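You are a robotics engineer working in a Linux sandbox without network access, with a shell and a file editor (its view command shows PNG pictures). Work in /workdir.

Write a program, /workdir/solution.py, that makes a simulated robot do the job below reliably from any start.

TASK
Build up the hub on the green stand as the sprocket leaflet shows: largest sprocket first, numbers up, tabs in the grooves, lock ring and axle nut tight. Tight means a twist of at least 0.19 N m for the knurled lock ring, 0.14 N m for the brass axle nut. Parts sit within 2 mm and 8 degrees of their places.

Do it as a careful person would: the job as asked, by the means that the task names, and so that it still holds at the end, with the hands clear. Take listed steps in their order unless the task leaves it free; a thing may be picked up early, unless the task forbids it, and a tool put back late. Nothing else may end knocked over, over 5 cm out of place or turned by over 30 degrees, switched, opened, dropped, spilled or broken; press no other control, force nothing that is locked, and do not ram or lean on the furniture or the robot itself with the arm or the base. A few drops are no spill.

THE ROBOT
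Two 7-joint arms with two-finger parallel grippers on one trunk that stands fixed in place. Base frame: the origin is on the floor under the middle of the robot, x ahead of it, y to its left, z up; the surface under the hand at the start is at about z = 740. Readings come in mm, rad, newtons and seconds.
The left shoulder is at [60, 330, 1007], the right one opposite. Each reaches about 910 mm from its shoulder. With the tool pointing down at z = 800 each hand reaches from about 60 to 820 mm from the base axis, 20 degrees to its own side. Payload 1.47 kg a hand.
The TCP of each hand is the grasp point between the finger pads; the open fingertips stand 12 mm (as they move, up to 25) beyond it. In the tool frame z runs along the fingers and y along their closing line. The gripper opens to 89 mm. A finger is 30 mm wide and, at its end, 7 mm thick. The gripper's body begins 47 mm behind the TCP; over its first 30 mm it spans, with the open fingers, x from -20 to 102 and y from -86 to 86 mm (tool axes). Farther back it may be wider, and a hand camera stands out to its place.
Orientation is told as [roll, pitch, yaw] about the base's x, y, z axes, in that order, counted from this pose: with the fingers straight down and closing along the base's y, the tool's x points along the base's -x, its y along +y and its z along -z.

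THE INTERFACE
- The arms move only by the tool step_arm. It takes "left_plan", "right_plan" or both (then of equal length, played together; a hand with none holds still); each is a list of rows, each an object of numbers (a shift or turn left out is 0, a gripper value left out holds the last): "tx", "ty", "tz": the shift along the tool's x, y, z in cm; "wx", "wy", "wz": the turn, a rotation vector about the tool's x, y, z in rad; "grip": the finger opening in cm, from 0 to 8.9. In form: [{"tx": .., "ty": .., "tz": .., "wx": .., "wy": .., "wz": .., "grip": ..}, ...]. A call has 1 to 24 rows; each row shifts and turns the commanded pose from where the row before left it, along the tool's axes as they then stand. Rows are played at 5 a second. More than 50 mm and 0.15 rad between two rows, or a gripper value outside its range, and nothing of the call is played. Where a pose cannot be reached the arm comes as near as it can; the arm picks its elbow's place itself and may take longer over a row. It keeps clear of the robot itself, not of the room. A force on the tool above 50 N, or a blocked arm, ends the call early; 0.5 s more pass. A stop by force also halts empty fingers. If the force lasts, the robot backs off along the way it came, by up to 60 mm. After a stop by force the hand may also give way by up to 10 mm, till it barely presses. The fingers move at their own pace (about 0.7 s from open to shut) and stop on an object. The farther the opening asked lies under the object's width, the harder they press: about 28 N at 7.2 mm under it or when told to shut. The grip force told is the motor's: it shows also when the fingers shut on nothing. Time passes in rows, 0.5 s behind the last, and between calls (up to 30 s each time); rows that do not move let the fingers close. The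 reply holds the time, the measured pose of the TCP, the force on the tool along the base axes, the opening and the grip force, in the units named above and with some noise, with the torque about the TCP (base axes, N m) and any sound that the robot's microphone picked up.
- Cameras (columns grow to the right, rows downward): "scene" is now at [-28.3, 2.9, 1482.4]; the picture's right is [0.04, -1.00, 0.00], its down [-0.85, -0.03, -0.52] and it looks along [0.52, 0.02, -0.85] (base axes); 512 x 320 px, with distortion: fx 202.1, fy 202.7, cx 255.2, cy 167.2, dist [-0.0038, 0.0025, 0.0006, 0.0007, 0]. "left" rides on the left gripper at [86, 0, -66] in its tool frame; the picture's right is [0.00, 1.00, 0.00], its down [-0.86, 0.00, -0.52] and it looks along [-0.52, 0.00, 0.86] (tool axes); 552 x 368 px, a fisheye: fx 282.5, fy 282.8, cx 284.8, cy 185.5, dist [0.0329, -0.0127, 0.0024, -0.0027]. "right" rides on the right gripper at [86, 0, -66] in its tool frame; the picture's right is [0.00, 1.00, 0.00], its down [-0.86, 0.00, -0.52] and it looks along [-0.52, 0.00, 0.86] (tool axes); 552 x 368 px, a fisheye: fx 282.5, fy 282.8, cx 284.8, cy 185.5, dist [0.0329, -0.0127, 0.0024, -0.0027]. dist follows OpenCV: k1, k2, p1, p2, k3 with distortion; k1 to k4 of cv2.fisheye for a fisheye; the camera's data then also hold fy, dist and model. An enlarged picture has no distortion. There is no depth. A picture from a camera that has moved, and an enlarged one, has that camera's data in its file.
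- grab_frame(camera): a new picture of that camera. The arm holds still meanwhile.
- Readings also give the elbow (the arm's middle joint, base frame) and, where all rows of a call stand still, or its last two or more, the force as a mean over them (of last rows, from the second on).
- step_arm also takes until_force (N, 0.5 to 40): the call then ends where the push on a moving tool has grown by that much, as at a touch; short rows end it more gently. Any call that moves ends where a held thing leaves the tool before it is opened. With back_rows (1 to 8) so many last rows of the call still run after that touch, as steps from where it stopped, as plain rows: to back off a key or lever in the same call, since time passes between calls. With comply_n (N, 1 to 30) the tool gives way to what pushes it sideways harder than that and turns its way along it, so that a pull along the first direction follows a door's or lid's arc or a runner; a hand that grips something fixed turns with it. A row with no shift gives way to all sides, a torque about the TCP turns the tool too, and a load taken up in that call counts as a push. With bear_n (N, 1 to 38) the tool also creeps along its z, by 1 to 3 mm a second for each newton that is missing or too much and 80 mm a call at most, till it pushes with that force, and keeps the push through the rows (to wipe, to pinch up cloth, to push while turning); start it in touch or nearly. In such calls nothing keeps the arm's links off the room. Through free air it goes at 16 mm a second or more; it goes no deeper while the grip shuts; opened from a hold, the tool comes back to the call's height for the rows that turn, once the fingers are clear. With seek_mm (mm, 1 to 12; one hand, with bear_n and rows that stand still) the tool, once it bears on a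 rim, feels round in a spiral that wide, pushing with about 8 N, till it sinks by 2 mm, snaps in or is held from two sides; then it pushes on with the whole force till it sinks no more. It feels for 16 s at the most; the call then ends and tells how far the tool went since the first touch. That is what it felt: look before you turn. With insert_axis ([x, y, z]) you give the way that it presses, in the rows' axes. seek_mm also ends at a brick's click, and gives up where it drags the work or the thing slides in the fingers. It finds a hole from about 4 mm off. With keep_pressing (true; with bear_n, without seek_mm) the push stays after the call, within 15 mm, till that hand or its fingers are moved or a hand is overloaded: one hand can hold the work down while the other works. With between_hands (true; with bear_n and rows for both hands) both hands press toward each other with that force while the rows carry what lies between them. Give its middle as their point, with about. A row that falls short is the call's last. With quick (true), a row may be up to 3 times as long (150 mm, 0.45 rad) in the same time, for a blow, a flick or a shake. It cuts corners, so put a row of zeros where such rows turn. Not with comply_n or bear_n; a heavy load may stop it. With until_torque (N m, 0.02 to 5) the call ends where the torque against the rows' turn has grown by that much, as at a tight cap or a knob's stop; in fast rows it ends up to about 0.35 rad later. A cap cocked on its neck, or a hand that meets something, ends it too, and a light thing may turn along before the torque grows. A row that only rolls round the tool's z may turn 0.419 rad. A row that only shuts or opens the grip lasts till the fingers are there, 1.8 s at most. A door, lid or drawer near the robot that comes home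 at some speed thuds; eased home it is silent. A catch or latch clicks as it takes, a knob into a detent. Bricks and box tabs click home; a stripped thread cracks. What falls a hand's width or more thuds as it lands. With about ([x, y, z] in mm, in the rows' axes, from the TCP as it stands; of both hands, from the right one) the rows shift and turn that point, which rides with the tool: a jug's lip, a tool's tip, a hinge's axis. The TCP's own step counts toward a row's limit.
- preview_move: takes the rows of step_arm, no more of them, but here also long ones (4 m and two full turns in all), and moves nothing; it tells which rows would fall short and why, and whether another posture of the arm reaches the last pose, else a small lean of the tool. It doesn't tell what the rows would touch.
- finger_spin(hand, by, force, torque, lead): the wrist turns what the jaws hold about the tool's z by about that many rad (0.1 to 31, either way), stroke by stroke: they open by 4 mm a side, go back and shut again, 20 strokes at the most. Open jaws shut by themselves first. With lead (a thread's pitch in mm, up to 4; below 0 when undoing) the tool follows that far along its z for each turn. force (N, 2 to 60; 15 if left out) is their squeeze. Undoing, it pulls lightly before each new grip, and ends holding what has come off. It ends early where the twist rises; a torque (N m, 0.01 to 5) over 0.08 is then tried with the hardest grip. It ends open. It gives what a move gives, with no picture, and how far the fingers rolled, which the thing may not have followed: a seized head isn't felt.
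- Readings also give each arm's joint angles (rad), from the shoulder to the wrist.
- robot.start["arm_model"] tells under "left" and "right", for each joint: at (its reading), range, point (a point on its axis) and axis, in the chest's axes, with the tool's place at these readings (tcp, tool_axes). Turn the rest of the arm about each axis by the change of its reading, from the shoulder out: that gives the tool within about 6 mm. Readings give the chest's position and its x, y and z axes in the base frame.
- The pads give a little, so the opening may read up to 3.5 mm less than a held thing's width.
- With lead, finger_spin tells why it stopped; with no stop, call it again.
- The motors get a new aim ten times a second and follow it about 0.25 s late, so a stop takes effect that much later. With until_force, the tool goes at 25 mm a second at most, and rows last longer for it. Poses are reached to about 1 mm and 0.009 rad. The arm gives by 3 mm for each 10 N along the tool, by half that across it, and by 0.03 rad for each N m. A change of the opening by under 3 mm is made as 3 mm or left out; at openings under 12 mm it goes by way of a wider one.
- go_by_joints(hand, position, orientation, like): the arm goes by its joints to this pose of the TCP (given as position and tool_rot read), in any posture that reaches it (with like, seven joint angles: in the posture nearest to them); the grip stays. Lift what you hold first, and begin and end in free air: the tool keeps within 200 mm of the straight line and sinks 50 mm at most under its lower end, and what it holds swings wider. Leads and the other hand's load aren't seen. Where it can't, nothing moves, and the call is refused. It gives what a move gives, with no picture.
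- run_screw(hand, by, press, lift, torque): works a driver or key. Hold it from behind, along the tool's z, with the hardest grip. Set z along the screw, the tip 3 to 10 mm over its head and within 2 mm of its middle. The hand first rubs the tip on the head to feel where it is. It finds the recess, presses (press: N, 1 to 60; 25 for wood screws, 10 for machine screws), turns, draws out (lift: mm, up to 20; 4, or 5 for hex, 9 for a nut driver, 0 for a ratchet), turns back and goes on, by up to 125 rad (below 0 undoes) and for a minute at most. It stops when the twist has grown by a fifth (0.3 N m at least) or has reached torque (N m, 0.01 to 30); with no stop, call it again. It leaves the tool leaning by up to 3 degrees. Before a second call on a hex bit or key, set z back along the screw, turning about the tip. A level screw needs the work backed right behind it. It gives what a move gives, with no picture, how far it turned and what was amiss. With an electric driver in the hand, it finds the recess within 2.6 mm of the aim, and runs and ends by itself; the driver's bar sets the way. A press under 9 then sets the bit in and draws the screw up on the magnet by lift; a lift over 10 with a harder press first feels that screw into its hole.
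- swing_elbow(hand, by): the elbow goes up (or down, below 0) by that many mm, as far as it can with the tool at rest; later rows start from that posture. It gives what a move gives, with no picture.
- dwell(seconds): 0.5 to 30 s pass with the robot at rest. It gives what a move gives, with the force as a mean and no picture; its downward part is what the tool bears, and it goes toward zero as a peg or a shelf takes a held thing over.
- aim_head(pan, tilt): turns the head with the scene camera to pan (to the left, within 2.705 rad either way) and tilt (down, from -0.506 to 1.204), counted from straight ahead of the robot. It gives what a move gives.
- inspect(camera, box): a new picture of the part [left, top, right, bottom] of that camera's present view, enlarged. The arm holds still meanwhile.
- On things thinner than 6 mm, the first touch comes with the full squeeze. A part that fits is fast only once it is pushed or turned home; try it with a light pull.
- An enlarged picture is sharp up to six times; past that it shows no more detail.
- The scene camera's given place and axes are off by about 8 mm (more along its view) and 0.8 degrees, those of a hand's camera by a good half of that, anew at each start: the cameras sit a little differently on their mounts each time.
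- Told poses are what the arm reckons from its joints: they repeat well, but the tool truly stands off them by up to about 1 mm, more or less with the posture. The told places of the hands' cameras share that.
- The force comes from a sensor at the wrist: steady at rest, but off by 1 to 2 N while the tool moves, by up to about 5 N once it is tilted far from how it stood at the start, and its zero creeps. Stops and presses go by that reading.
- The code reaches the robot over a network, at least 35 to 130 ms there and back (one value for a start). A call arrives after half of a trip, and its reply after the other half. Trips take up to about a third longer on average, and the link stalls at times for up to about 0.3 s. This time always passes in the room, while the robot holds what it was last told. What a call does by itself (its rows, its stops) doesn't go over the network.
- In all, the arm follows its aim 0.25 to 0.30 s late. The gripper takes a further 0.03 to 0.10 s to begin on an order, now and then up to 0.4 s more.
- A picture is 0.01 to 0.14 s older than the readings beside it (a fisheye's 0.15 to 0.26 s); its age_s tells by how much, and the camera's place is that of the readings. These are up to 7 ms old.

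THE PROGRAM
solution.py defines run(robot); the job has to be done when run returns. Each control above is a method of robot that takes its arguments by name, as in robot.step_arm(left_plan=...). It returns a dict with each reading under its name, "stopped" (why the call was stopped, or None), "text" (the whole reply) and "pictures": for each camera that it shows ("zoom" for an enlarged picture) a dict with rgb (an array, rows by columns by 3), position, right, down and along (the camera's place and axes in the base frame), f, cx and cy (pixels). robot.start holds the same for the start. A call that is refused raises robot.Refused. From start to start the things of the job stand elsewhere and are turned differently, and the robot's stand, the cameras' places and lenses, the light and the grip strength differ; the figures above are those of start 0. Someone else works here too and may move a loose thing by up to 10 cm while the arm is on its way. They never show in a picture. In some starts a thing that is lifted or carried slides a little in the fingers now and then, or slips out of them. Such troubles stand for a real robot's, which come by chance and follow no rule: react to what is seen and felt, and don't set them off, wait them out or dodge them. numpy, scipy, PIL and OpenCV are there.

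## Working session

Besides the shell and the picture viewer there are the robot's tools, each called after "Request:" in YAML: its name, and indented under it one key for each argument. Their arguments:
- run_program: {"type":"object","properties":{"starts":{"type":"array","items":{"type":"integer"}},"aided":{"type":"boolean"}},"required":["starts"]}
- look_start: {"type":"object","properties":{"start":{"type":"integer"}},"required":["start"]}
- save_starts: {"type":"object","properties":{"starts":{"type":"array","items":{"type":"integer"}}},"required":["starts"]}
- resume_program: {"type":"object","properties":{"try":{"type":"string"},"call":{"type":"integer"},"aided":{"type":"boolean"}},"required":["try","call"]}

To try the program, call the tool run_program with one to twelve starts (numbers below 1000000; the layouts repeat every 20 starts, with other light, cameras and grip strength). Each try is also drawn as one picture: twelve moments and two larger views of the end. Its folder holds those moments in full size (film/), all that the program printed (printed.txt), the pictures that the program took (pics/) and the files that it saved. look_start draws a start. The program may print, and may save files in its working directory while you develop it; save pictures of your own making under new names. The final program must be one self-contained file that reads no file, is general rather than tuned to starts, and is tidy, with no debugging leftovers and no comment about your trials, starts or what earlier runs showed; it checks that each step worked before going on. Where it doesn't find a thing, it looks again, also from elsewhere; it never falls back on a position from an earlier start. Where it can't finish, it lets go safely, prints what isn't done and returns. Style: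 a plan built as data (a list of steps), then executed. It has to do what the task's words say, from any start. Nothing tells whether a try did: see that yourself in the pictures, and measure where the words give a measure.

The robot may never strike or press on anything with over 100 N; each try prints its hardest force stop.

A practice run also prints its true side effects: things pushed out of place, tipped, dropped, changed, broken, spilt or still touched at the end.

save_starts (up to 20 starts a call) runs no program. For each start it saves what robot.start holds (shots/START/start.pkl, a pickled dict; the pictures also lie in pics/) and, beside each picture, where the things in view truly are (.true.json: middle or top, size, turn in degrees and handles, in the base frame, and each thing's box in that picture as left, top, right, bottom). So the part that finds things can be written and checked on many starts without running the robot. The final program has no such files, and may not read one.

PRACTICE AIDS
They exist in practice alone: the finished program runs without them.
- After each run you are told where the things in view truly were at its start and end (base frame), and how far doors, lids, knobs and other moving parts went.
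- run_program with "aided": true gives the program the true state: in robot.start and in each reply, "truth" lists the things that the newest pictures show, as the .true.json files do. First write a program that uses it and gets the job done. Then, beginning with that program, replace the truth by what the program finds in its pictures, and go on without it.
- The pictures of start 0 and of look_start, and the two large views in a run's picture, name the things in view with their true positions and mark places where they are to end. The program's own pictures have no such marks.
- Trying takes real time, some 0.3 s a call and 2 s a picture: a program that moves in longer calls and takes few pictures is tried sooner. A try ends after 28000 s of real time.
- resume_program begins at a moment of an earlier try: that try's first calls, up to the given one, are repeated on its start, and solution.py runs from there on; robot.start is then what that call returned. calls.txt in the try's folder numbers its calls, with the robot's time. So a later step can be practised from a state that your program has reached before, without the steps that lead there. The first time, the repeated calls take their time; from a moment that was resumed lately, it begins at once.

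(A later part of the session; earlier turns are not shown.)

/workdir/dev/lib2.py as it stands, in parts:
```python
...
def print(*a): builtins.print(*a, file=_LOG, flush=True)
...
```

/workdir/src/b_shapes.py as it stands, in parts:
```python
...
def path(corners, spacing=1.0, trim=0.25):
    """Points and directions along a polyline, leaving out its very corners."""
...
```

```bash
cd /workdir; cat src/f_find.py; cat dev/hooks.py dev/t5.py dev/mk.sh dev/sum.sh dev/venv.py
```

```text
# ---------------------------------------------------------------- finding the parts

TABLE, BOARD, STAND_TOP = -134.3, -125.3, -111.0        # heights in the hub's frame
BOARD_LOW, BOARD_HIGH = np.array([-172, -381]), np.array([159, 381])


@dataclass(eq=False)
class Sighting:
    kind: Kind
    pose: Pose
    score: float


def find_stand(view):
    """The middle of the green stand's top, or None."""
    chart = Map([view], level([500, 0, 762]), (330, 520), 2.0)
    red, green, blue = np.log(cv2.GaussianBlur(chart.rgb, (0, 0), 1.0) + 12).transpose(2, 0, 1)
    mask = ((green - red > 0.15) & (green - blue > 0.08)).astype(np.uint8)
    best, stand = 45.0, None
    for contour in cv2.findContours(cv2.morphologyEx(mask, cv2.MORPH_CLOSE, np.ones((5, 5))), cv2.RETR_EXTERNAL, cv2.CHAIN_APPROX_NONE)[0]:
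        centre, size, _ = cv2.minAreaRect(contour)
        miss = np.abs(np.multiply(size, chart.cell) - 113).sum()
        if miss < best:
            best, stand = miss, chart.pose(*centre).p
    return stand


def find_hub(view, shape, guess, reach, rises):
    """The hub's pose within reach of the guess, and how well it fits."""
    fits = []
    for rise in rises:
        pose = guess + rise * UP
        for spread, count in ((reach, 6), (15, 6), (5, 24)):
            pose = search(view, shape, level(pose.p), spread, yawed(spins(count, period=2 * math.pi / 3)))
        fits.append(refine([(view, shape)], pose, [4, 4, 4 if len(rises) > 1 else 0, 0, 0, 0.05]))
    pose, support = best_of(fits)
    return level(pose.p, wrap(pose.yaw, 2 * math.pi / 3)), support


def ring_mean(chart, image, inner, outer):
    n = int(outer / chart.cell) + 1
    radius = np.hypot(*np.meshgrid(*[np.arange(-n, n + 1) * chart.cell] * 2))
    ring = ((radius >= inner) & (radius <= outer)).astype(np.float32)
    return cv2.filter2D(image, -1, ring / ring.sum())


def outline_turns(kind, count):
    """Turns that tell the part's outline apart."""
    return yawed(spins(count * (2 if kind is GUARD else 1), period=2 * math.pi / kind.corners) if kind.corners else [0.0])


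def spot_parts(chart, kinds):
    """Places in the map that may hold the parts, the likeliest first. Parts on top of each other
    are allowed for, but a small part is not looked for inside a clearly seen large one."""
    tone, free, sightings = np.log(chart.rgb + 12), np.ones(chart.rgb.shape[:2], np.float32), []
    for kind in sorted(set(kinds), key=lambda k: (-k.radius, k.name == LOCK_RING.name)):
        turns, outline = outline_turns(kind, 6), kind.shape(1e4 * UP)
        matches = np.array([chart.match(posed(lambda eye: outline, variant)) for variant in turns])
        scores = matches.max(0) * (0.6 + 0.4 * free)
        if kind.tint:
            colour = ring_mean(chart, tone, *kind.face) - ring_mean(chart, tone, kind.face[1] + 5, kind.face[1] + 10)
            red, green, blue = colour.transpose(2, 0, 1)
            scores *= 0.4 + 0.6 * kind.tint(red - green, red - blue)
        for rank in range(kinds.count(kind) + 3):
            _, score, _, (column, row) = cv2.minMaxLoc(scores)
            cv2.circle(scores, (column, row), int(kind.radius / chart.cell), 0, -1)
            if score > 0.25:
                sightings.append(Sighting(kind, chart.pose(column, row) * turns[matches[:, row, column].argmax()], score))
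            if score > 0.35 and rank < kinds.count(kind):
                cv2.circle(free, (column, row), int(kind.radius / chart.cell), 0, -1)
    return sightings


def along_sight(view, pose, rise):
    """The pose, moved along the line of sight till it is so much higher."""
    ray = pose.p - view.camera.p
    return pose + ray * rise / ray[2]


def leeway(kind, shift, rise, tilt):
    return [shift, shift, rise, tilt, tilt, 0.05 * bool(kind.corners)]


def fit_part(view, kind, guess, spread, tilt=0.0, shape=None):
    """The pose of a part that lies near the guess and leans by about this much, and how well it fits."""
    shape, middle = shape or kind.shape, Pose([0, 0, -kind.height / 2])
    falls = spins(1 if tilt == 0 else 16 if tilt < 1 else 36)
    stances = [middle * Pose(R=turn(tilt * math.cos(fall), tilt * math.sin(fall))) * middle.inv for fall in falls]
    pose = search(view, shape, guess, spread, [stance * spin for stance in stances for spin in outline_turns(kind, 10)])
    if kind.keyed:
        pose = search(view, shape, pose, 1.5, yawed(spins(kind.corners)))
    return refine([(view, shape)], pose, leeway(kind, 3, 2, 0.15 if tilt else 0.02))


# ======== dev hooks
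import builtins, pickle, time as _time
np.set_printoptions(suppress=True, precision=2, linewidth=200)
_LOG = open('log.txt', 'a')
def log(*a): builtins.print(*a, file=_LOG, flush=True)
_N = [0, 0]
_call = Link.__call__
def _logged(self, control, **a):
    _N[0] += 1
    try: r = _call(self, control, **a)
    except Trouble as e: log('#', _N[0], control, 'REFUSED', e); raise
    h = a.get('hand') or ('left' if 'left_plan' in a else 'right' if 'right_plan' in a else None)
    if control == 'preview_move': log('#', _N[0], r['text'][:300])
    elif h:
        extra = {k: v for k, v in a.items() if k not in ('hand', 'left_plan', 'right_plan', 'like', 'position', 'orientation')}
        log(f"#{_N[0]} t={r['time']} {control[:4]} {h[0]} n={len(a.get(h+'_plan', []))} {extra or ''} p{r[h+'_position']} r{r[h+'_tool_rot']} F{r[h+'_wrist_force']} T{r[h+'_torque']} w={r[h+'_grip_width']} gf={r[h+'_finger_force']} q7={r[h+'_joint angles'][6]} {(r['stopped'] or '').replace('the force on the tool changed by as much as was asked; the commanded pose now lies on the row','F').replace(' hand)',')').replace('stopped in row','STOP')[:400].split(chr(39)+'s line')[0]} {r.get('sound', '')}")
        if control == 'finger_spin': log('   ', {k: v for k, v in r.items() if not k.startswith(('left', 'right', 'chest', 'head', 'text', 'pictures', 'truth'))})
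    return r
Link.__call__ = _logged
_vinit = View.__init__
def _vsave(self, picture, camera):
    _vinit(self, picture, camera); self.n = _N[0]
View.__init__ = _vsave
def dump(name, view, **more):
    ok, buf = cv2.imencode('.png', view.rgb)
    pickle.dump(dict(png=buf, f=view.f, cx=view.centre[0], cy=view.centre[1], cam=(view.camera.p, view.camera.R), **more), open(name + '.pkl', 'wb'))
_look = Arm.look
def _looked(self, point, radius):
    v = _look(self, point, radius); dump(f'v{_N[0]:03d}', v, tool=(self.pose.p, self.pose.R), w=self.opening, P=np.array(point), arm=self.name); return v
Arm.look = _looked
_hlook = Head.look
def _hlooked(self, points=None):
    v = _hlook(self, points)
    if v is not None: dump(f'h{_N[0]:03d}', v)
    return v
Head.look = _hlooked
def note(*a): log('   *', *[np.round(x, 2) if isinstance(x, (float, np.floating, np.ndarray)) else x for x in a])
_survey = Job.survey
def _surveyed(self, *a):
    _survey(self, *a); note('hub', self.hub.p, self.hub.yaw, 'head error', self.head_error, [(h.p, round(h.yaw, 3)) for h in self.hubs.values()])
    for k in dict.fromkeys(s.kind for s in self.sightings): note(k.name, *[f'{s.score:.2f}{(s.pose.p - self.hub.p)[:2].round()}' for s in self.sightings if s.kind is k])
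Job.survey = _surveyed

def side_view(job):
    for arm in job.arms:
        for h in (0.5, 0.0, 1.0, 1.57, 2.2, 3.14):
            R = tool_axes(arm.side * h, -0.55); back = turn(z=arm.side * h) @ [-1, 0, 0]
            T = Pose(job.hub.p + 200 * back + 25 * UP - R @ CAMERA_MOUNT.p, R)
            if arm.reaches(T) and arm.reaches(T + 100 * UP):
                job.travel(arm, T, opening=89); arm.look(job.hub([0, 0, 2]), 42); note('side view'); job.park(); return

def run(robot):
    job = Job(robot, build_plan()); job.carry_out()
    if job.done == len(job.plan): side_view(job)
cd /workdir; cat src/[a-z]_*.py dev/hooks.py $@ > solution.py; python3 -m py_compile solution.py
for d in "$@"; do echo "## $d"; grep '\*' $d/log.txt | grep -E '=====|hub \[[ -]*[0-9]\.|rim|peck|down|seat|TROUBLE|spun|thread' | cut -c6-140 | sed -E 's/  +/ /g; s/\[ /[/g; s/ \]/]/g; s/seat [a-z0-9 -]*\[/seat [/; s/True/T/; s/False/F/; s/-tooth sprocket/T/; s/peck \[[^]]*\]/p/; s/([0-9]\.[0-9])[0-9]+([] ])/\1\2/g; s/^down \[[^ ]* [^ ]* ([^]]*)\]/d \1/; s/^(hub \[[^ ]* [^ ]*) [^]]*\]/\1]/' | awk '/=====/{printf "\n%s %s: ",$2,$3; next} {printf "%s|",$0}'; echo; done
import pickle,glob,sys,time,os
for _f in sorted(glob.glob('/workdir/src/[a-z]_*.py')): exec(open(_f).read())
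np.set_printoptions(suppress=True, precision=2, linewidth=200)
def note(*a): print('   *', *[np.round(x, 2) if isinstance(x, (float, np.floating, np.ndarray)) else x for x in a])
def ld(s,n,run='019'): return pickle.load(open(f'/workdir/runs/{run}_start{s}/{n}.pkl','rb'))
def draw(view,shape,pose,col=(255,0,255),scale=1,im=None):
    if im is None: im=cv2.resize(view.rgb,None,fx=scale,fy=scale,interpolation=cv2.INTER_CUBIC).copy()
    P,T=shape(pose.inv(view.camera.p)); uv=view.pixels(pose(P)); uv=uv[view.shows(uv)]
    for u,v in (uv+.5)*scale-.5: im[int(round(v)),int(round(u))]=col; im[int(round(v))-1,int(round(u))]=col
    return im
def show(ims,cols,out='/tmp/a.png',size=None):
    if size: ims=[cv2.resize(i,(size,int(size*i.shape[0]/i.shape[1])),interpolation=cv2.INTER_AREA) for i in ims]
    h=max(i.shape[0] for i in ims); w=max(i.shape[1] for i in ims); W=np.zeros((h*((len(ims)+cols-1)//cols),w*cols,3),np.uint8)
    for k,i in enumerate(ims): W[k//cols*h:k//cols*h+i.shape[0],k%cols*w:k%cols*w+i.shape[1]]=i
    cv2.imwrite(out,W[...,::-1])
STARTS=[0,1,4,5,6,8,10,12]
def mounts(): return {k:Pose(*v) for k,v in pickle.load(open('/tmp/mounts.pkl','rb')).items()}
def hv(s,n,run='019'):
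    z=ld(s,n,run); return hand_view(z,Pose(*z['tcp']),MOUNTS[s,n.split('_')[0]],z['w']),z
def lv(path):
    z=pickle.load(open(path,'rb')); z['rgb']=cv2.imdecode(z['png'],1)
    if 'tool' in z:
        T=Pose(*z['tool']); v=hand_view(z,T,T.inv*Pose(*z['cam']),z['w']); v.tool=T
    else: v=View(z,Pose(*z['cam']))
    v.z=z; return v
class FakeRobot:
    Refused=KeyError
    def __init__(s,n=0): s.start=pickle.load(open(f'/workdir/shots/{n}/start.pkl','rb'))
```

```bash
cd /workdir; cat src/g_job.py
```

```text
# ---------------------------------------------------------------- the job

HOVER, CLOSE = 65.0, 25.0   # how far back from a grasp the hand takes its two looks
GENTLE, CREEP = 1.2, 0.4    # N and mm a row: a touch that does not swing a thin part in the fingers


def likeliest_axis(pecks):
    """Where to try next after pecks (x, y, height) that landed on a shaft's bevelled rim. Its axis
    is near where it was seen, not just where they were, and nearer to the deeper ones."""
    spots = np.mgrid[-2.5:2.55:0.1, -2.5:2.55:0.1].reshape(2, -1).T
    apart = np.linalg.norm(spots[:, None] - pecks[:, :2], axis=2)
    cost = (spots ** 2).sum(1) / 0.7 ** 2 - 2 * np.log(1 - 0.9 * np.exp(-(apart / 0.4) ** 2)).sum(1)
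    cost += len(pecks) * np.var(pecks[:, 2] - np.minimum(apart, 2), axis=1) / 0.35 ** 2
    return spots[cost.argmin()]


@dataclass
class Hold:
    arm: Arm
    kind: Kind
    grasp: Grasp
    part: Pose      # in the tool frame
    origin: Pose    # where the part was taken from
    yaw: float = 0  # the part's turn on the hub


class Job:
    def __init__(self, robot, plan):
        self.link, self.plan, self.done = Link(robot), plan, 0
        self.head = Head(self.link)
        self.arms = [Arm(self.link, "left"), Arm(self.link, "right")]
        self.hub, self.hubs = None, {}      # as last seen, and as each arm reckons it
        self.bench, self.head_error = None, np.zeros(3)
        self.sightings, self.duds, self.pegs, self.hold, self.working = [], [], [], None, None

    # ---- getting about

    def safe_height(self, tool):
        """The tool's height at which the hand, and what it holds, pass over the axle."""
        return self.hub.p[2] + AXLE_TOP + 20 - (hand_points(18) @ tool.R[2]).min()

    def travel(self, arm, goal, opening=None):
        """Up, across and down to the goal, with the other arm out of the way."""
        if self.working not in (None, arm):
            self.park()
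        self.working = arm
        way = [goal.at_height(max(goal.p[2], arm.aim.p[2])), goal]
        if np.linalg.norm((goal.p - arm.aim.p)[:2]) > 30 or np.linalg.norm(rotvec(goal.R @ arm.aim.R.T)) > 0.3:
            height = max(self.safe_height(arm.aim), self.safe_height(goal))
            way = [pose.at_height(max(height, pose.p[2])) for pose in (arm.aim, goal)] + [goal]
        arm.move(*way, step=30 if self.hold else 45, opening=opening)

    def park(self):
        if self.working:
            self.travel(self.working, self.working.parking)
        self.working = None

    # ---- the hub

    def locate_stand(self):
        for aim in (None, (0.0, 1.0), (0.5, 0.95), (-0.5, 0.95), (0.0, 0.7)):
            if aim:
                self.head.aim(*aim)
            stand = find_stand(self.head.look())
            if stand is not None:
                return stand
        raise Trouble("the green stand is not to be seen")

    def measure_hub(self, arm):
        """Measures the hub as this arm reckons places, from another side if need be."""
        shape = hub_shape()
        for heading in (1.57, 2.4, 3.14):
            axes, pose = tool_axes(arm.side * heading), self.hub
            if not self.hubs:
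                self.travel(arm, Pose(pose.p + 110 * UP, axes))
                pose, support = find_hub(arm.look(pose([0, 0, -15]), 80), shape, pose, 45, range(-15, 16, 5))
                if support < 0.5:
                    continue
            self.travel(arm, Pose(pose.p + 70 * UP, axes))
            view = arm.look(pose([0, 0, -10]), 45)
            pose, support = refine([(view, shape)], search(view, shape, pose, 4), [3, 3, 3, 0, 0, 0.05])
            if support > 0.5:
                self.hub = self.hubs[arm] = pose
                return
        raise Trouble("the hub is not seen clearly")

    def prepare(self):
        for arm in self.arms:
            arm.unfold()
        stand = self.locate_stand()
        self.hub = self.bench = level(stand - STAND_TOP * UP)
        tiles = self.head_tiles()
        for arm in self.arms:
            self.travel(arm, Pose(self.hub.p + [-60, arm.side * 60, 130], tool_axes(arm.side * math.pi / 2)))
            arm.calibrate()
            self.measure_hub(arm)
        self.bench, self.head_error = self.hub, (stand - self.hub.p) * [1, 1, 0]
        self.survey(tiles, self.view_behind(self.arms[1]))

    def stack(self, count):
        """The first parts of the plan in their places, as tubes in the hub's frame."""
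        return [(0, step.kind.radius, step.seat, step.top) for step in self.plan[:count]]

    def bulk(self, count):
        """The stand and the hub with so many parts on, as tubes in the hub's frame."""
        return [(0, 60, BOARD, STAND_TOP), (0, 29, STAND_TOP, SHOULDER)] + HUB_COLUMNS + self.stack(count)

    # ---- finding parts

    def head_tiles(self):
        corners = [[(x + i * 260, y + j * 350, BOARD) for i in (0, 1) for j in (0, 1)] for x in (-250, -10) for y in (-500, -170, 160)]
        views = [self.head.look(self.bench(tile) + self.head_error) for tile in corners]
        return [view for view in views if view]

    def view_behind(self, arm):
        """A view of the board behind the stand, which the hub hides from the head."""
        away = np.append(self.hub.p[:2], 0) / np.linalg.norm(self.hub.p[:2])
        self.travel(arm, Pose(self.hub.p + 60 * away + 80 * UP, tool_axes(math.pi + math.atan2(away[1], away[0]), 0.25)), opening=89)
        return arm.look(self.hub([0, 0, BOARD]) + 95 * away, 110)

    def survey(self, tiles, behind):
        kinds = [step.kind for step in self.plan[self.done:]]
        plane = self.bench * Pose([0, 0, BOARD + 13])
        for view in tiles:
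            view.camera = view.camera + -self.head_error
        for view in tiles + [behind]:
            for _, radius, low, high in self.bulk(self.done)[1:]:
                view.hide(self.hub(np.vstack([arc(radius, z, spacing=4)[0] for z in (low, high)])))
        self.sightings = spot_parts(Map(tiles, plane, (240, 490), 0.7), kinds)
        self.sightings += spot_parts(Map([behind], self.hub * Pose([90, 0, BOARD + 13]), 110, 0.5), kinds)
        for sighting in self.sightings:
            if self.bench.inv(sighting.pose.p)[0] > BOARD_HIGH[0] + 6:
                sighting.score *= 0.6
        self.sightings.sort(key=lambda s: -s.score)

    def look_again(self):
        self.park()
        self.survey(self.head_tiles(), self.view_behind(self.arms[1]))

    def likeliest(self, kind):
        """The sighting to go for. Like parts are taken from left to right."""
        seen = [s for s in self.sightings if s.kind is kind]
        clear = [s for s in seen if s.score > 0.8 * seen[0].score and s.score > 0.6]
        return max(clear, key=lambda s: s.pose.p[1]) if clear and kind is SPACER else next(iter(seen), None)

    def forget(self, sighting):
        self.sightings = [s for s in self.sightings
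                          if s.kind is not sighting.kind or np.linalg.norm((s.pose.p - sighting.pose.p)[:2]) > s.kind.radius]

    # ---- choosing a grasp

    def loose_things(self):
        """The parts still on the board and the empty pegs, as columns."""
        return self.pegs + [(*s.pose.p[:2], s.kind.radius, 0, s.pose.p[2]) for s in self.sightings
                            if s.score > 0.45 or s is self.likeliest(s.kind)]

    def room(self, points, spare, built):
        """How far the points keep from the hub with so many parts on, from the loose things but the
        one at `spare`, and from the leaflet and clutter that slope up behind the board."""
        x, y, z = self.hub.p
        columns = [(x, y, radius, z + low, z + high) for _, radius, low, high in self.bulk(built)]
        columns += [column for column in self.loose_things() if math.dist(column[:2], spare[:2]) > column[2]]
        ahead, _, up = self.bench.inv(points).T
        return min(clearance(points, columns), (0.7 * (BOARD_HIGH[0] + up - BOARD - ahead)).min())

    def ground_clearance(self, points):
        """How far the points keep from the board and the table."""
        points = self.bench.inv(points)
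        beside = np.maximum(BOARD_LOW - points[:, :2], points[:, :2] - BOARD_HIGH).max(1)
        return min(np.maximum(beside, points[:, 2] - BOARD).min(), points[:, 2].min() - TABLE)

    @staticmethod
    def way_in(tool, grasp, distance):
        return tool + distance * (-tool.R[:, 2] if grasp.lean else UP)

    def swept(self, tool, grasp):
        """Points that the hand passes on its way to the grasp."""
        way = [self.way_in(tool, grasp, distance) for distance in np.linspace(0, HOVER, 6)]
        hand = hand_points(grasp.opening)
        return np.vstack([pose(hand) for pose in way + [way[-1] + rise * UP for rise in (20, 40, 60)]])

    def choose_grasp(self, kind, pose, built, stay=1):
        """The arm and grasp that leave the most room and are the most natural, and that room."""
        options = []
        for grasp in tumbled_grasps(pose) if kind is SLEEVE and pose.tilt > 0.2 else kind.grasps:
            tool = pose * grasp.tool
            sight = np.linspace(tool(CAMERA_MOUNT.p), pose.p + 25 * UP, 15)
            room = min(self.room(np.vstack([self.swept(tool, grasp), sight]), pose.p, built), 12)
            ground = min(self.ground_clearance(tool(hand_points(grasp.opening))), 2)
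            natural = math.pi / 2 - 0.2 * tool.R[2, 0]
            for arm in self.arms:
                cost = 2 * abs(arm.side * arm.heading(tool) - natural) + 0.03 * max(0.0, -arm.side * pose.p[1])
                cost += 8 * grasp.lean + 0.3 * abs(grasp.tool.inv.p[0]) + stay * (arm is not self.working)
                options.append((room + 6 * ground - cost, arm, grasp, room))
        for _, arm, grasp, room in sorted(options, key=lambda option: -option[0]):
            way = [self.way_in(pose * grasp.tool, grasp, distance) for distance in (150, 0)]
            if all(map(arm.reaches, way)) and (arm.posture_for(way[1])[0][3] < 3.05 or arm.follows(*way)):
                return arm, grasp, room
        raise Trouble(f"the {kind.name} is out of reach")

    # ---- picking

    def first_look(self, view, kind, guess):
        """The pose of a part that stands on its peg, or on the board or the table, or leans somewhere."""
        tops = [BOARD + kind.perch, BOARD + kind.height, TABLE + kind.height]
        guesses = [along_sight(view, level(guess.p), self.hub.p[2] + top - guess.p[2]) for top in tops]
        pose, support = best_of(fit_part(view, kind, start, 20) for start in guesses)
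        if support < 0.6:
            tilts = (0.3, 0.55, 0.8, math.pi / 2) if kind is SLEEVE else (0.15, 0.3)
            pose, support = best_of([(pose, support)] + [fit_part(view, kind, start, 20, tilt) for tilt in tilts for start in guesses[::2]])
        note("look", kind.name, pose.p, pose.yaw, pose.tilt, support)
        if support < 0.4:
            raise Trouble(f"the {kind.name} is not where it was seen")
        return pose

    @staticmethod
    def second_look(far, near, kind, pose):
        """The part's pose from both looks, which together tell its height."""
        pairs, tilt = [(far, kind.shape), (near, kind.shape)], 0.1 if pose.tilt > 0.06 else 0.01
        pose, both = best_of(refine(pairs, along_sight(far, pose, rise), leeway(kind, 3, 2, tilt)) for rise in range(-9, 10, 3))
        pose, support = refine(pairs[1:], pose, leeway(kind, 1, 0.01, 0.002))
        note("again", pose.p, pose.yaw, pose.tilt, both, support)
        if support < 0.35:
            raise Trouble(f"the {kind.name} is no longer where it was")
        return pose if pose.tilt > 0.06 else level(pose.p, pose.yaw)

    def pick(self, kind):
        sighting = self.likeliest(kind)
        if sighting is None:
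            raise Trouble(f"the {kind.name} is not to be seen")
        pose = sighting.pose
        self.forget(sighting)
        arm, grasp, _ = self.choose_grasp(kind, pose, self.done)
        self.travel(arm, self.way_in(pose * grasp.tool, grasp, HOVER), opening=min(89, grasp.opening + 20))
        far = arm.look(pose.p, kind.radius + 22)
        self.close_in(kind, self.first_look(far, kind, pose), far)

    def close_in(self, kind, pose, far):
        """Picks up a part that has been seen once."""
        arm, grasp, room = self.choose_grasp(kind, pose, self.done, stay=10)
        note("grasp", arm.name, arm.heading(pose * grasp.tool), grasp.lean, grasp.tool.inv.p, room)
        self.travel(arm, self.way_in(pose * grasp.tool, grasp, HOVER), opening=grasp.opening)
        arm.move(self.way_in(pose * grasp.tool, grasp, CLOSE))
        self.take(arm, kind, grasp, self.second_look(far, arm.look(pose.p, kind.radius + 9), kind, pose))

    def take(self, arm, kind, grasp, pose):
        tool = pose * grasp.tool
        arm.move(self.way_in(tool, grasp, 14))
        if arm.feel(tool, 3):
            arm.move(arm.aim.at_height(arm.pose.p[2] + 0.4 + fingertip(grasp.width) - fingertip(grasp.opening)))
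        if abs(arm.grip(grasp.width - 8) - grasp.width + 0.5) > 2.5:
            raise Trouble(f"the fingers did not close on the {kind.name} as they should")
        self.hold = Hold(arm, kind, grasp, arm.pose.inv * pose, pose)
        if pose.p[2] > self.hub.p[2] + BOARD + kind.perch - 3:
            self.pegs.append((*pose.p[:2], min(kind.radius, 24), 0, pose.p[2]))
        if self.feel(arm.aim + 10 * UP, 12):
            raise Trouble(f"the {kind.name} does not come free")
        arm.move(self.way_in(arm.aim, grasp, HOVER - 10))

    def gripping(self):
        return abs(self.hold.arm.opening - self.hold.grasp.width) < 4

    def feel(self, goal, force, step=2.0):
        """A guarded move with a part in the fingers."""
        touched = self.hold.arm.feel(goal, force, step)
        if not self.gripping():
            raise Trouble(f"the {self.hold.kind.name} slipped out")
        return touched

    def let_go(self):
        arm, grasp = self.hold.arm, self.hold.grasp
        self.hold = None
        arm.grip(grasp.opening)
        arm.move(arm.aim + 45 * UP, step=20)

    # ---- setting aside

    def free_spot(self):
        """The tool's pose that has the held part, as it is turned now, on a free piece of the board."""
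        hold, arm, things = self.hold, self.hold.arm, self.loose_things()
        lying = arm.aim * hold.part
        foot = lying([0, 0, -hold.kind.height]) - hold.kind.radius * math.sin(lying.tilt) * UP
        spots = [self.bench([x, y, BOARD]) for x in np.arange(BOARD_LOW[0] + 35, BOARD_HIGH[0] - 60, 15)
                 for y in range(-300, 301, 15) if 180 < math.hypot(x, y) < 300]
        spots.sort(key=lambda spot: 0.02 * np.linalg.norm(spot - foot) - min(clearance(spot[None], things), hold.kind.radius + 25))
        for spot in spots:
            tool = arm.aim + (spot - foot)
            if self.room(self.swept(tool, hold.grasp), [0, 0], self.done) > 6 and arm.reaches(tool):
                return tool
        raise Trouble(f"there is no free place for the {hold.kind.name}")

    def put_down(self, tool):
        hold, arm = self.hold, self.hold.arm
        self.travel(arm, tool + 12 * UP)
        self.feel(tool + -2 * UP, 3, step=1.5)
        self.sightings.insert(0, Sighting(hold.kind, arm.pose * hold.part, 1.0))
        self.let_go()

    def clear_sleeve(self):
        """Moves the sleeve away if the sprockets would overhang it."""
        sighting = self.likeliest(SLEEVE)
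        if sighting and self.choose_grasp(SLEEVE, sighting.pose, len(self.plan))[2] < 12:
            self.pick(SLEEVE)
            self.put_down(self.free_spot())

    # ---- fitting

    def over_hub(self, height, shift=(0, 0), twist=0.0):
        """The tool's pose that has the held part on the hub's axis, its underside at this height."""
        hold = self.hold
        return self.hubs[hold.arm] * level([*shift, height + hold.kind.height], hold.yaw + twist) * hold.part.inv

    def underside(self):
        """Where the middle of the held part's underside is, in the hub's frame."""
        hold = self.hold
        return (self.hubs[hold.arm].inv * hold.arm.pose * hold.part)([0, 0, -hold.kind.height])

    def choose_turn(self):
        """Turns the part as little as its tabs and the arm's reach allow."""
        hold, arm = self.hold, self.hold.arm
        if hold.kind is SLEEVE and hold.part.inv(CAMERA_MOUNT.p)[2] < -SLEEVE.height / 2:
            hold.part = hold.part * Pose([0, 0, -SLEEVE.height], turn(x=math.pi))
        yaws = [(self.hub.inv * hold.origin).yaw]
        if hold.kind.keyed:
            yaws = [yaws[0] - wrap(yaws[0], 2 * math.pi / 3)]
        hold.yaw = 0.0
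        natural = arm.side * math.pi / 2 - arm.heading(self.over_hub(0))
        others = sorted(spins(3 if hold.kind.keyed else hold.kind.corners or 24), key=lambda yaw: abs(wrap(yaw - natural)))
        for hold.yaw in others if hold.kind is SLEEVE else yaws + others:
            if all(map(arm.reaches, (self.over_hub(SHOULDER / 2), self.over_hub(AXLE_TOP + 40), self.viewpoint()))):
                return
        raise Trouble(f"the hub is out of reach with the {hold.kind.name}")

    def viewpoint(self):
        """The tool's pose from which its camera sees the hub past the held part, or through its bore."""
        tool = self.over_hub(AXLE_TOP + 10)
        away = (self.hub.p - tool(CAMERA_MOUNT.p)) * [1, 1, 0]
        distance = np.linalg.norm(away)
        return tool + away / distance * (self.hold.kind.radius + 4) if distance > 40 else tool

    def look_at_held(self):
        """Looks how the part lies in the fingers."""
        hold, arm, kind = self.hold, self.hold.arm, self.hold.kind
        expected = arm.pose * hold.part
        view = arm.look(expected.p, kind.radius + 10)
        shape = unhidden(kind.shape, HUB_COLUMNS, self.hubs[arm].inv * expected)
        pose, support = refine([(view, shape)], expected, leeway(kind, 2, 0.05 if kind is SLEEVE else 1, 0.03))
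        if support < 0.55:
            pose, support = best_of([(pose, support)] + [
                refine([(view, shape)], search(view, shape, expected * Pose([0, 0, rise]), 10, self.slides(expected)), leeway(kind, 3, 3, 0.1))
                for rise in (0, -3, -6, 3)])
        change = arm.pose.inv * pose
        note("held", change.p - hold.part.p, rotvec(change.R @ hold.part.R.T) * 57.3, support)
        if support < 0.35:
            raise Trouble(f"the {kind.name} is not seen in the fingers")
        hold.part = arm.pose.inv * pose

    def slides(self, pose):
        """How a part at this pose may have swung about the closing line of the fingers."""
        axis = pose.R.T @ self.hold.arm.pose.R[:, 1]
        return [Pose(R=turn(*angle * axis)) for angle in np.arange(-0.4, 0.41, 0.05)]

    def look_at_hub(self):
        """Finds the hub's axis from the very place from which the held part was seen."""
        arm, kind = self.hold.arm, self.hold.kind
        hub, (x, y, z) = self.hubs[arm], self.underside()
        cover = (kind.bore - 0.5, kind.radius + 1, z, z + kind.height)
        shape = unhidden(unhidden(hub_top_shape, HUB_COLUMNS + self.stack(self.done)), [cover], Pose([-x, -y, 0]))
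        view = arm.look(hub([0, 0, 18]), 28)
        starts = hub, search(view, shape, hub, 8)
        pose, support = best_of(refine([(view, shape)], start, [1, 1, 0, 0, 0, 0], (4, 3, 2, 2)) for start in starts)
        note("hub", pose.p - self.bench.p, support)
        if support > 0.55:
            self.hub = self.hubs[arm] = pose
            return
        shape = unhidden(hub_shape(), self.stack(self.done))
        pose, support = find_hub(arm.look(hub.p, 130), shape, hub, 110, [0])
        if support > 0.5:
            self.hub, self.hubs = pose, {each: pose * hub.inv * old for each, old in self.hubs.items()}
        raise Trouble("the hub is not where it was")

    def line_up(self, step):
        """Brings the held part over the mouth of its shaft."""
        arm = self.hold.arm
        self.choose_turn()
        self.travel(arm, self.viewpoint())
        self.look_at_held()
        self.look_at_hub()
        arm.move(self.viewpoint(), self.over_hub(AXLE_TOP + 10), self.over_hub(max(step.mouth, THREAD_TOP) + 4), step=12)

    def feel_rim(self, step):
        """The height of the grooved body's rim, felt with the sprocket's tabs beside the grooves."""
        self.hold.arm.move(self.over_hub(THREAD_TOP + 4, twist=0.15))
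        self.feel(self.over_hub(step.mouth - 3, twist=0.15), GENTLE, CREEP)
        height = self.underside()[2]
        note("rim", self.underside())
        if abs(height - step.mouth) > 2:
            raise Trouble("the hub's rim is not felt where it should be")
        self.hold.arm.move(self.over_hub(height + 1.5, twist=0.15), self.over_hub(height + 1.5))
        return height

    def enter(self, step):
        """Brings the held part onto its shaft, pecking round the mouth till it goes on."""
        self.line_up(step)
        shallow = step.mouth - step.seat < 3
        rim = self.feel_rim(step) if shallow else step.mouth
        shift, pecks = (0, 0), []
        while len(pecks) < 12:
            touched = self.feel(self.over_hub(max(step.seat - 1.5, rim - 5), shift), GENTLE, CREEP)
            *place, height = self.underside()
            note("peck", np.array(shift), touched, self.underside())
            if height < rim - (1.5 if shallow else 3):
                return
            pecks.append([*place, min(height, rim + 0.5)])
            if len(pecks) % 4 == 3:
                self.look_at_held()
            shift, hover = likeliest_axis(np.array(pecks)), max(height + 0.8, rim + 1.5)
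            self.hold.arm.move(self.hold.arm.aim + (hover - height) * UP, self.over_hub(hover, shift))
        raise Trouble(f"the {step.kind.name} does not go onto the hub")

    def slide_on(self, step):
        """Lowers the part till it or the fingers come to rest, easing it where it rubs."""
        self.enter(step)
        hold, arm = self.hold, self.hold.arm
        overhang = self.underside()[2] - (self.hubs[arm].inv * arm.pose)(hand_points(hold.grasp.width))[:, 2].min()
        lowest = step.seat + max(overhang, 0)
        for _ in range(4):
            if self.underside()[2] < lowest + 1.5:
                break
            self.feel(self.over_hub(lowest - 0.5, self.underside()[:2]), 2.5, step=1.2)
            note("down", self.underside(), step.seat, overhang)
        if self.underside()[2] > lowest + 4:
            raise Trouble(f"the {step.kind.name} jams on the hub")
        self.let_go()

    def screw_on(self, step):
        self.enter(step)
        self.feel(self.over_hub(step.seat - 1, self.underside()[:2]), 3, step=1)
        note("thread", self.underside(), step.seat)
        arm, start = self.hold.arm, self.hold.arm.pose.p[2]
        turned = 0.0
        for _ in range(5):
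            reply = self.link("finger_spin", hand=arm.name, by=31, torque=step.torque, lead=1.0)
            turned += reply["fingers rolled"]
            arm.unwind()
            note("spun", turned / 6.283, self.underside(), reply["stopped"])
            if reply["stopped"]:
                break
            arm.move(arm.aim.at_height(start - turned / (2 * math.pi)))
        self.let_go()

    def seen_on_hub(self, step):
        """The pose of the part wherever it has stayed on its shaft, or None; and the view of it."""
        arm, kind = self.working, step.kind
        hub, span = self.hubs[arm], step.mouth - step.seat
        view = arm.look(hub([0, 0, step.top + span / 2]), kind.radius + 8 + span / 3)

        def fit(rise, tilt):
            place = Pose([0, 0, step.top + rise])
            shape = unhidden(kind.shape, HUB_COLUMNS, place)
            return refine([(view, shape)], fit_part(view, kind, hub * place, 2, tilt, shape)[0], leeway(kind, 1, 1, 0.1), (3, 2, 2))

        pose, support = fit(0, 0)
        if support < 0.6:
            pose, support = best_of([(pose, support)] + [fit(rise, tilt) for rise in np.arange(2, span + 13, 4) for tilt in (0, 0.2)])
        note("seat", kind.name, (hub.inv * pose).p - [0, 0, step.top], pose.tilt * 57.3, (hub.inv * pose).yaw * 57.3, support)
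        return pose if support > 0.4 else None, view

    def is_home(self, step, pose):
        place = self.hubs[self.working].inv * pose
        askew = step.kind.keyed and abs(wrap(place.yaw, 2 * math.pi / 3)) > 0.08
        return abs(place.p[2] - step.top) < 2 and place.tilt < 0.05 and not askew

    def fit(self, step):
        """Carries out one step of the plan and checks it, trying again where it goes wrong."""
        for _ in range(5):
            try:
                if not self.hold:
                    self.pick(step.kind)
                (self.screw_on if step.torque else self.slide_on)(step)
                pose, view = self.seen_on_hub(step)
                if pose is None:
                    raise Trouble(f"the {step.kind.name} is not on the hub")
                if self.is_home(step, pose):
                    return True
                note("TROUBLE not home")
                if step.torque:
                    return True
                self.close_in(step.kind, pose, view)
            except Trouble as trouble:
                note("TROUBLE", trouble)
                self.recover()
        return False

    def recover(self):
        if self.hold and self.gripping():
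            self.hold.arm.move(self.hold.arm.aim + 45 * UP, step=10)
            return
        self.hold = None
        arm = self.working
        arm.grip(min(89, arm.opening + 8))
        arm.move(arm.aim + 45 * UP, step=20)
        self.look_again()

    def carry_out(self):
        self.prepare()
        try:
            self.clear_sleeve()
        except Trouble as trouble:
            note("TROUBLE", trouble)
            self.recover()
        for step in self.plan:
            note("=====", self.done, step.kind.name)
            if not self.fit(step):
                print("gave up at", step.kind.name)
                break
            self.done += 1
        self.park()


def run(robot):
    Job(robot, build_plan()).carry_out()
```

```bash
cd /workdir; ls runs | tail -12; ls -l --time-style=full-iso runs/031_start5 | awk '{print $7,$9}' | sed -n '2,6p;60,62p' ; tail -3 runs/031_start5/calls.txt; grep -A1 'fing' runs/031_start5/log.txt | cut -c1-420 | tail -12; python3 - <<'E'
import re,collections
rows=[l for l in open('/workdir/runs/031_start5/calls.txt')]
print(rows[:4], rows[200:206])
E
```

```text
027_start0
027_start3
028_start0
028_start1
028_start2
028_start3
029_start0
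030_start0
031_start0
031_start1
031_start3
031_start5
00:00:00.000000000 calls.txt
13:09:12.773876064 film
00:00:00.000000000 film.png
12:07:41.931516911 h003.pkl
12:07:42.454279855 h004.pkl
12:22:49.335943707 v217.pkl
12:22:50.490804643 v218.pkl
12:23:28.394511394 v225.pkl
513 1170.2 s step_arm
514 1170.2 s inspect
515 1174.7 s step_arm
--
#501 t=1080.4 fing r n=0 {'by': 31, 'torque': 0.2, 'lead': 1.0} p[434.9, -89.9, 928.7] r[-0.014, -0.007, 1.032] F[0.0, 0.2, 1.0] T[-0.05, 0.01, 0.01] w=26.3 gf=0.0 q7=2.677  
    {'stopped': None, 'time': 1080.4, 'fingers rolled': 19.373, 'strokes': 7}
#502 t=1082.8 step r n=9  p[434.6, -89.6, 928.8] r[0.004, 0.011, -2.573] F[-0.1, 0.3, 1.0] T[-0.06, -0.01, 0.01] w=26.3 gf=0.0 q7=-0.005  
--
#504 t=1143.3 fing r n=0 {'by': 31, 'torque': 0.2, 'lead': 1.0} p[435.2, -88.8, 925.9] r[-0.011, -0.003, 1.084] F[-0.2, 0.3, 0.8] T[-0.06, -0.03, 0.01] w=29.7 gf=0.0 q7=2.625  
    {'stopped': None, 'time': 1143.3, 'fingers rolled': 18.326, 'strokes': 7}
#505 t=1145.7 step r n=9  p[435.2, -89.8, 925.8] r[0.009, 0.01, -2.573] F[-0.2, 0.3, 0.8] T[-0.07, -0.03, 0.01] w=29.7 gf=0.1 q7=0.0  
--
#507 t=1158.0 fing r n=0 {'by': 31, 'torque': 0.2, 'lead': 1.0} p[435.6, -89.8, 925.9] r[0.007, 0.01, -2.695] F[-0.4, 0.5, 0.8] T[-0.1, -0.06, 0.0] w=26.3 gf=0.0 q7=0.122 the twist at the wrist rose to the torque asked for 
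    {'stopped': 'the twist at the wrist rose to the torque asked for', 'time': 1158.0, 'fingers rolled': 0.035, 'strokes': 2}
#508 t=1159.1 step r n=3  p[435.6, -89.8, 925.9] r[0.009, 0.011, -2.577] F[-0.3, 0.4, 1.0] T[-0.08, -0.04, 0.0] w=26.3 gf=0.0 q7=0.003  
['1 1.9 s go_by_joints\n', '2 4.3 s go_by_joints\n', '3 4.4 s inspect\n', '4 4.5 s inspect\n'] ['201 395.8 s step_arm\n', '202 397.2 s step_arm\n', '203 398.8 s step_arm\n', '204 398.8 s inspect\n', '205 403.4 s step_arm\n', '206 407.1 s step_arm\n']
```

```bash
cd /workdir; for s in 0 1 3 5; do echo "## $s"; grep '\*' runs/031_start$s/log.txt | grep -E '=====|down|peck' | awk '/=====/{name=$4} name=="spacer"&&/down/{print}' | cut -c6-70 | tr '\n' '|'; echo; done; nproc; uptime
```

```text
## 0
down [  0.29   0.04 -31.9 ] -33.2 1.44|down [  0.2   -0.23 -25.86] -28.35 2.34|down [  0.05  -0.14 -22.97] -23.5 0.6|down [  0.48   0.09 -16.78] -18.65 2.17|down [  0.15   0.02 -11.94] -13.8 2.15|down [ 0.05  0.17 -7.78] -8.95 1.46|
## 1
down [  0.55   0.37 -11.49] -33.2 1.65|down [  0.25   0.27 -19.39] -33.2 1.65|down [  0.45   0.17 -31.79] -33.2 1.65|down [ -0.02  -0.29 -26.84] -28.35 0.93|down [  0.44  -0.62 -21.88] -23.5 1.17|down [ -0.12   0.71 -17.53] -18.65 1.03|down [  0.34   0.4  -11.67] -13.8 1.86|
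## 3
down [  0.47  -0.26 -31.9 ] -33.2 1.31|down [  0.02   0.11 -26.51] -28.35 1.44|down [  0.24  -0.46 -21.49] -23.5 1.56|down [ -0.24   0.02 -16.25] -18.65 2.04|down [  0.01   0.46 -11.59] -13.8 2.27|down [ 0.49  0.35 -7.45] -8.95 1.33|
## 5
down [  0.14   0.13 -32.15] -33.2 1.29|down [ -0.02   0.3  -25.66] -28.35 2.55|down [  0.14   0.4  -21.92] -23.5 1.69|down [  0.63   0.35 -16.68] -18.65 1.49|down [  0.09   0.35 -10.94] -13.8 2.47|down [ 0.35 -0.21 -7.03] -8.95 1.81|
2
 13:40:09 up 11:55,  0 users,  load average: 0.00, 0.00, 0.00
```

```bash
cd /workdir; python3 - <<'E'
import glob,os,time,re
for s in (0,1,3,5):
    d=f'runs/031_start{s}'
    fs=sorted(glob.glob(d+'/[vh]*.pkl'),key=os.path.getmtime)
    T={int(l.split()[0]):float(l.split()[1]) for l in open(d+'/calls.txt')}
    print(s,time.strftime('%H:%M:%S',time.gmtime(os.path.getmtime(fs[0]))),time.strftime('%H:%M:%S',time.gmtime(os.path.getmtime(fs[-1]))),len(fs))
    t0=os.path.getmtime(fs[0])
    print([(int(f[-7:-4]),round(T.get(int(f[-7:-4]),0)),round(os.path.getmtime(f)-t0)) for f in fs[::10]+fs[-1:]])
E
```

```text
0 12:07:42 12:57:45 108
[(3, 5, 0), (32, 41, 43), (74, 137, 222), (115, 224, 442), (159, 312, 653), (200, 394, 840), (241, 473, 1004), (282, 552, 1195), (321, 623, 1372), (375, 731, 1842), (441, 860, 2541), (492, 958, 3003)]
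1 12:07:43 13:03:34 110
[(3, 8, 0), (32, 42, 41), (79, 144, 244), (126, 240, 512), (172, 328, 747), (213, 410, 923), (257, 493, 1140), (309, 585, 1441), (351, 666, 1618), (406, 771, 2053), (472, 896, 2770), (532, 1008, 3351)]
3 12:07:42 13:15:17 123
[(3, 5, 0), (32, 44, 44), (74, 145, 242), (111, 217, 387), (140, 281, 518), (185, 373, 778), (228, 466, 999), (272, 559, 1213), (321, 655, 1506), (360, 736, 1779), (407, 827, 2106), (465, 925, 2606), (505, 1074, 3204), (521, 1231, 4055)]
5 12:07:41 13:08:34 117
[(3, 4, 0), (32, 41, 42), (80, 147, 236), (121, 233, 413), (164, 321, 647), (210, 411, 877), (251, 493, 1060), (294, 576, 1258), (334, 651, 1470), (392, 747, 1852), (433, 824, 2093), (483, 990, 2837), (514, 1170, 3653)]
```

```bash
cd /workdir; for s in 3 0; do echo "## $s"; grep '\*' runs/031_start$s/log.txt | grep -E '=====|held|TROUBLE' | cut -c6-100 | sed -E 's/  +/ /g; s/\[ /[/g; s/ \]/]/g; s/([0-9]\.[0-9])[0-9]+([] ])/\1\2/g; s/held //' | awk '/=====/{printf "\n%s %s: ",$2,$3; next} {printf "%s|",$0}' | cut -c1-200; echo; done; grep -B3 -A3 'TROUBLE' runs/031_start3/log.txt | cut -c1-330 | head -20
```

```text
## 3

0 spoke: [-0.0 0.1 0.2] [-0.1 0.0 -0.0] 0.81|
1 28-tooth: [-0.5 -0.5 0.4] [0.1 0.0 -0.5] 0.82|
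2 spacer: [0.1 -0.7 0.1] [-0.0 0.1 -0.] 0.83|
3 24-tooth: TROUBLE the right arm did not get there: stopped in row 4 (right hand): the thing left the|[-0.0 -0.3 0.4] [0.6 0.3 -0.1] 0.87|
4 spacer: [0.2 -0.9 0.4] [0.4 -0.2 0.] 0.69|
5 21-tooth: [-0.0 -0.6 0.3] [-0.1 0.0 0.1] 0.82|
6 spacer: [0.0 -0.5 -0.1] [-0.0 0.1 0.] 0.86|
7 19-tooth: [-1.1 0.1 0.5] [-0.1 0.1 0.1] 0.9|
8 spacer: [0.3 0.7 -0.4] [0.0 0.0 0.] 0.85|
9 17-tooth: [-0. 1.2 0.2] [-0.2 0.0 -0.3] 0.89|
10 spacer: [-0.0 0.7 -0.3] [0.7 -0.1 0.] 0.72|
11 15-tooth: [-0.2 1.0 0.5] [-0.3 0.0 -0.5] 0.91|[0.0 -0.0 -0.1] [-0.0 -0.0 -0.0] 0.86|
12 spacer: [0.4 0.3 -0.1] [-0. 0.0 0.] 0.86|
13 13-tooth: [0.2 0.8 -0.0] [0.0 -0.0 -0.3] 0.9|
14 spacer: [0.1 0.5 0.2] [0.9 -0.5 0.] 0.68|
15 12-tooth: [0.2 -1.0 -0.1] [0.0 0.1 -0.6] 0.92|[0.0 0.0 -0.1] [0.1 0.0 0.1] 0.86|[-0.0 -0.0 0.0] [0.0 0.2 0.0] 0.86|[0.0 0.0 -0.0] [0.0 0.0 -0.] 0.81|TROUBLE the 12-tooth sprocket does not go onto t
16 lock: [-0.0 0.3 0.3] [0.0 -0. -0.] 0.7|
17 sleeve: [-0.0 0.0 -0.] [0.9 -0.8 0.0] 0.66|
18 axle: [0.4 0.2 -0.1] [0.1 -0.1 -0.1] 0.88|

## 0

0 spoke: [-0.0 0.1 0.4] [-0.3 0.1 -0.1] 0.81|
1 28-tooth: [-0.4 -0.5 0.2] [0.2 -0.0 -0.4] 0.86|
2 spacer: [0.0 -0.9 0.6] [-0.2 0.0 0.] 0.91|
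3 24-tooth: [0.0 -0.9 0.3] [-0.2 0.5 0.0] 0.84|
4 spacer: [0.0 -0.5 -0.7] [0.3 0.0 -0.] 0.93|
5 21-tooth: [-0.2 -0.1 -0.3] [-0.1 0.0 -0.1] 0.87|
6 spacer: [-0.1 0.4 1.4] [-0.6 -0.0 -0.] 0.89|
7 19-tooth: [-0.0 0.7 -0.1] [-0.5 0.3 -0.0] 0.89|
8 spacer: [0.1 0.4 -0.0] [0.1 0.3 0.] 0.85|
9 17-tooth: [0.3 0.7 -0.5] [-1.0 0.1 -0.0] 0.91|
10 spacer: [0.0 0.9 -0.7] [-0.1 0.3 -0.0] 0.73|
11 15-tooth: [-1.3 -0.7 -0.0] [1.1 0.5 -1.9] 0.89|
12 spacer: [-0.2 0.7 0.5] [0.9 -0.1 0.] 0.7|
13 13-tooth: [-0.1 0.9 0.1] [-0.2 0.4 -0.4] 0.92|
14 spacer: [0.1 0.6 -0.6] [-0.2 -0.2 -0.] 0.88|[-0.1 -0.0 0.2] [-0.1 0.0 0.] 0.83|[0.2 0.0 -0.3] [0.0 0.3 -0.] 0.85|[0.0 0.0 -0.0] [-0.0 0.0 0.] 0.85|TROUBLE the spacer ring does not go onto the hub|[

#103 t=206.4 step r n=3  p[577.9, -344.2, 783.0] r[0.002, 0.78, -1.045] F[0.5, 0.1, 0.4] T[-0.05, 0.04, 0.07] w=46.5 gf=27.6 q7=-2.789  
#104 t=208.1 step r n=5 {'until_force': 12} p[577.7, -345.0, 792.8] r[0.002, 0.78, -1.045] F[0.6, 0.0, -0.7] T[0.02, 0.07, 0.06] w=46.5 gf=27.5 q7=-2.782  
#105 t=209.5 step r n=4  p[578.3, -344.7, 848.0] r[0.0, 0.784, -1.047] F[0.5, 0.0, 0.2] T[0.0, 0.04, 0.04] w=38.9 gf=0.1 q7=-2.724 STOP 4 (right): the held thing left the tool; the commanded pose is now the measured one 
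   * TROUBLE the right arm did not get there: stopped in row 4 (right hand): the held thing left the tool; the commanded pose is now the measured one
#106 t=211.0 step r n=3  p[578.1, -344.6, 848.3] r[0.0, 0.784, -1.047] F[0.1, 0.1, 0.3] T[-0.03, -0.01, 0.02] w=46.9 gf=0.1 q7=-2.723  
#107 t=212.7 step r n=5  p[578.5, -344.9, 893.1] r[0.0, 0.784, -1.047] F[0.3, 0.0, 0.3] T[0.0, 0.01, 0.03] w=46.9 gf=0.0 q7=-2.67  
#108 t=216.3 step r n=15  p[279.6, -480.4, 1020.4] r[0.0, -0.002, -1.573] F[-0.5, -0.9, -0.2] T[0.13, -0.06, 0.01] w=46.9 gf=0.0 q7=-1.724  
--
#427 t=860.2 step r n=14 {'until_force': 1.2} p[485.7, -40.4, 893.1] r[-0.002, -0.007, -1.758] F[-1.1, -0.4, 0.1] T[0.04, -0.12, 0.02] w=53.1 gf=27.5 q7=-0.634 STOP 8 (right): F 
   * peck [0.1 0.8] True [0.33 0.75 0.34]
#428 t=861.7 step r n=4  p[485.9, -40.5, 895.0] r[-0.002, -0.007, -1.756] F[-0.8, -0.2, -0.6] T[0.04, -0.12, 0.01] w=53.1 gf=27.5 q7=-0.635  
   * TROUBLE the 12-tooth sprocket does not go onto the hub
#429 t=863.8 step r n=7  p[485.3, -40.4, 940.1] r[0.0, -0.007, -1.749] F[-0.6, -0.6, -0.9] T[0.09, -0.08, 0.0] w=53.1 gf=28.5 q7=-0.681  
#430 t=865.7 step r n=6  p[479.2, -71.8, 939.3] r[0.0, -0.009, -1.757] F[-0.8, -0.4, -0.8] T[0.07, -0.12, 0.01] w=53.1 gf=27.1 q7=-0.757  
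   * held [-0.06 -0.02  0.09] [-0.08 -0.03 -0.04] 0.91
```

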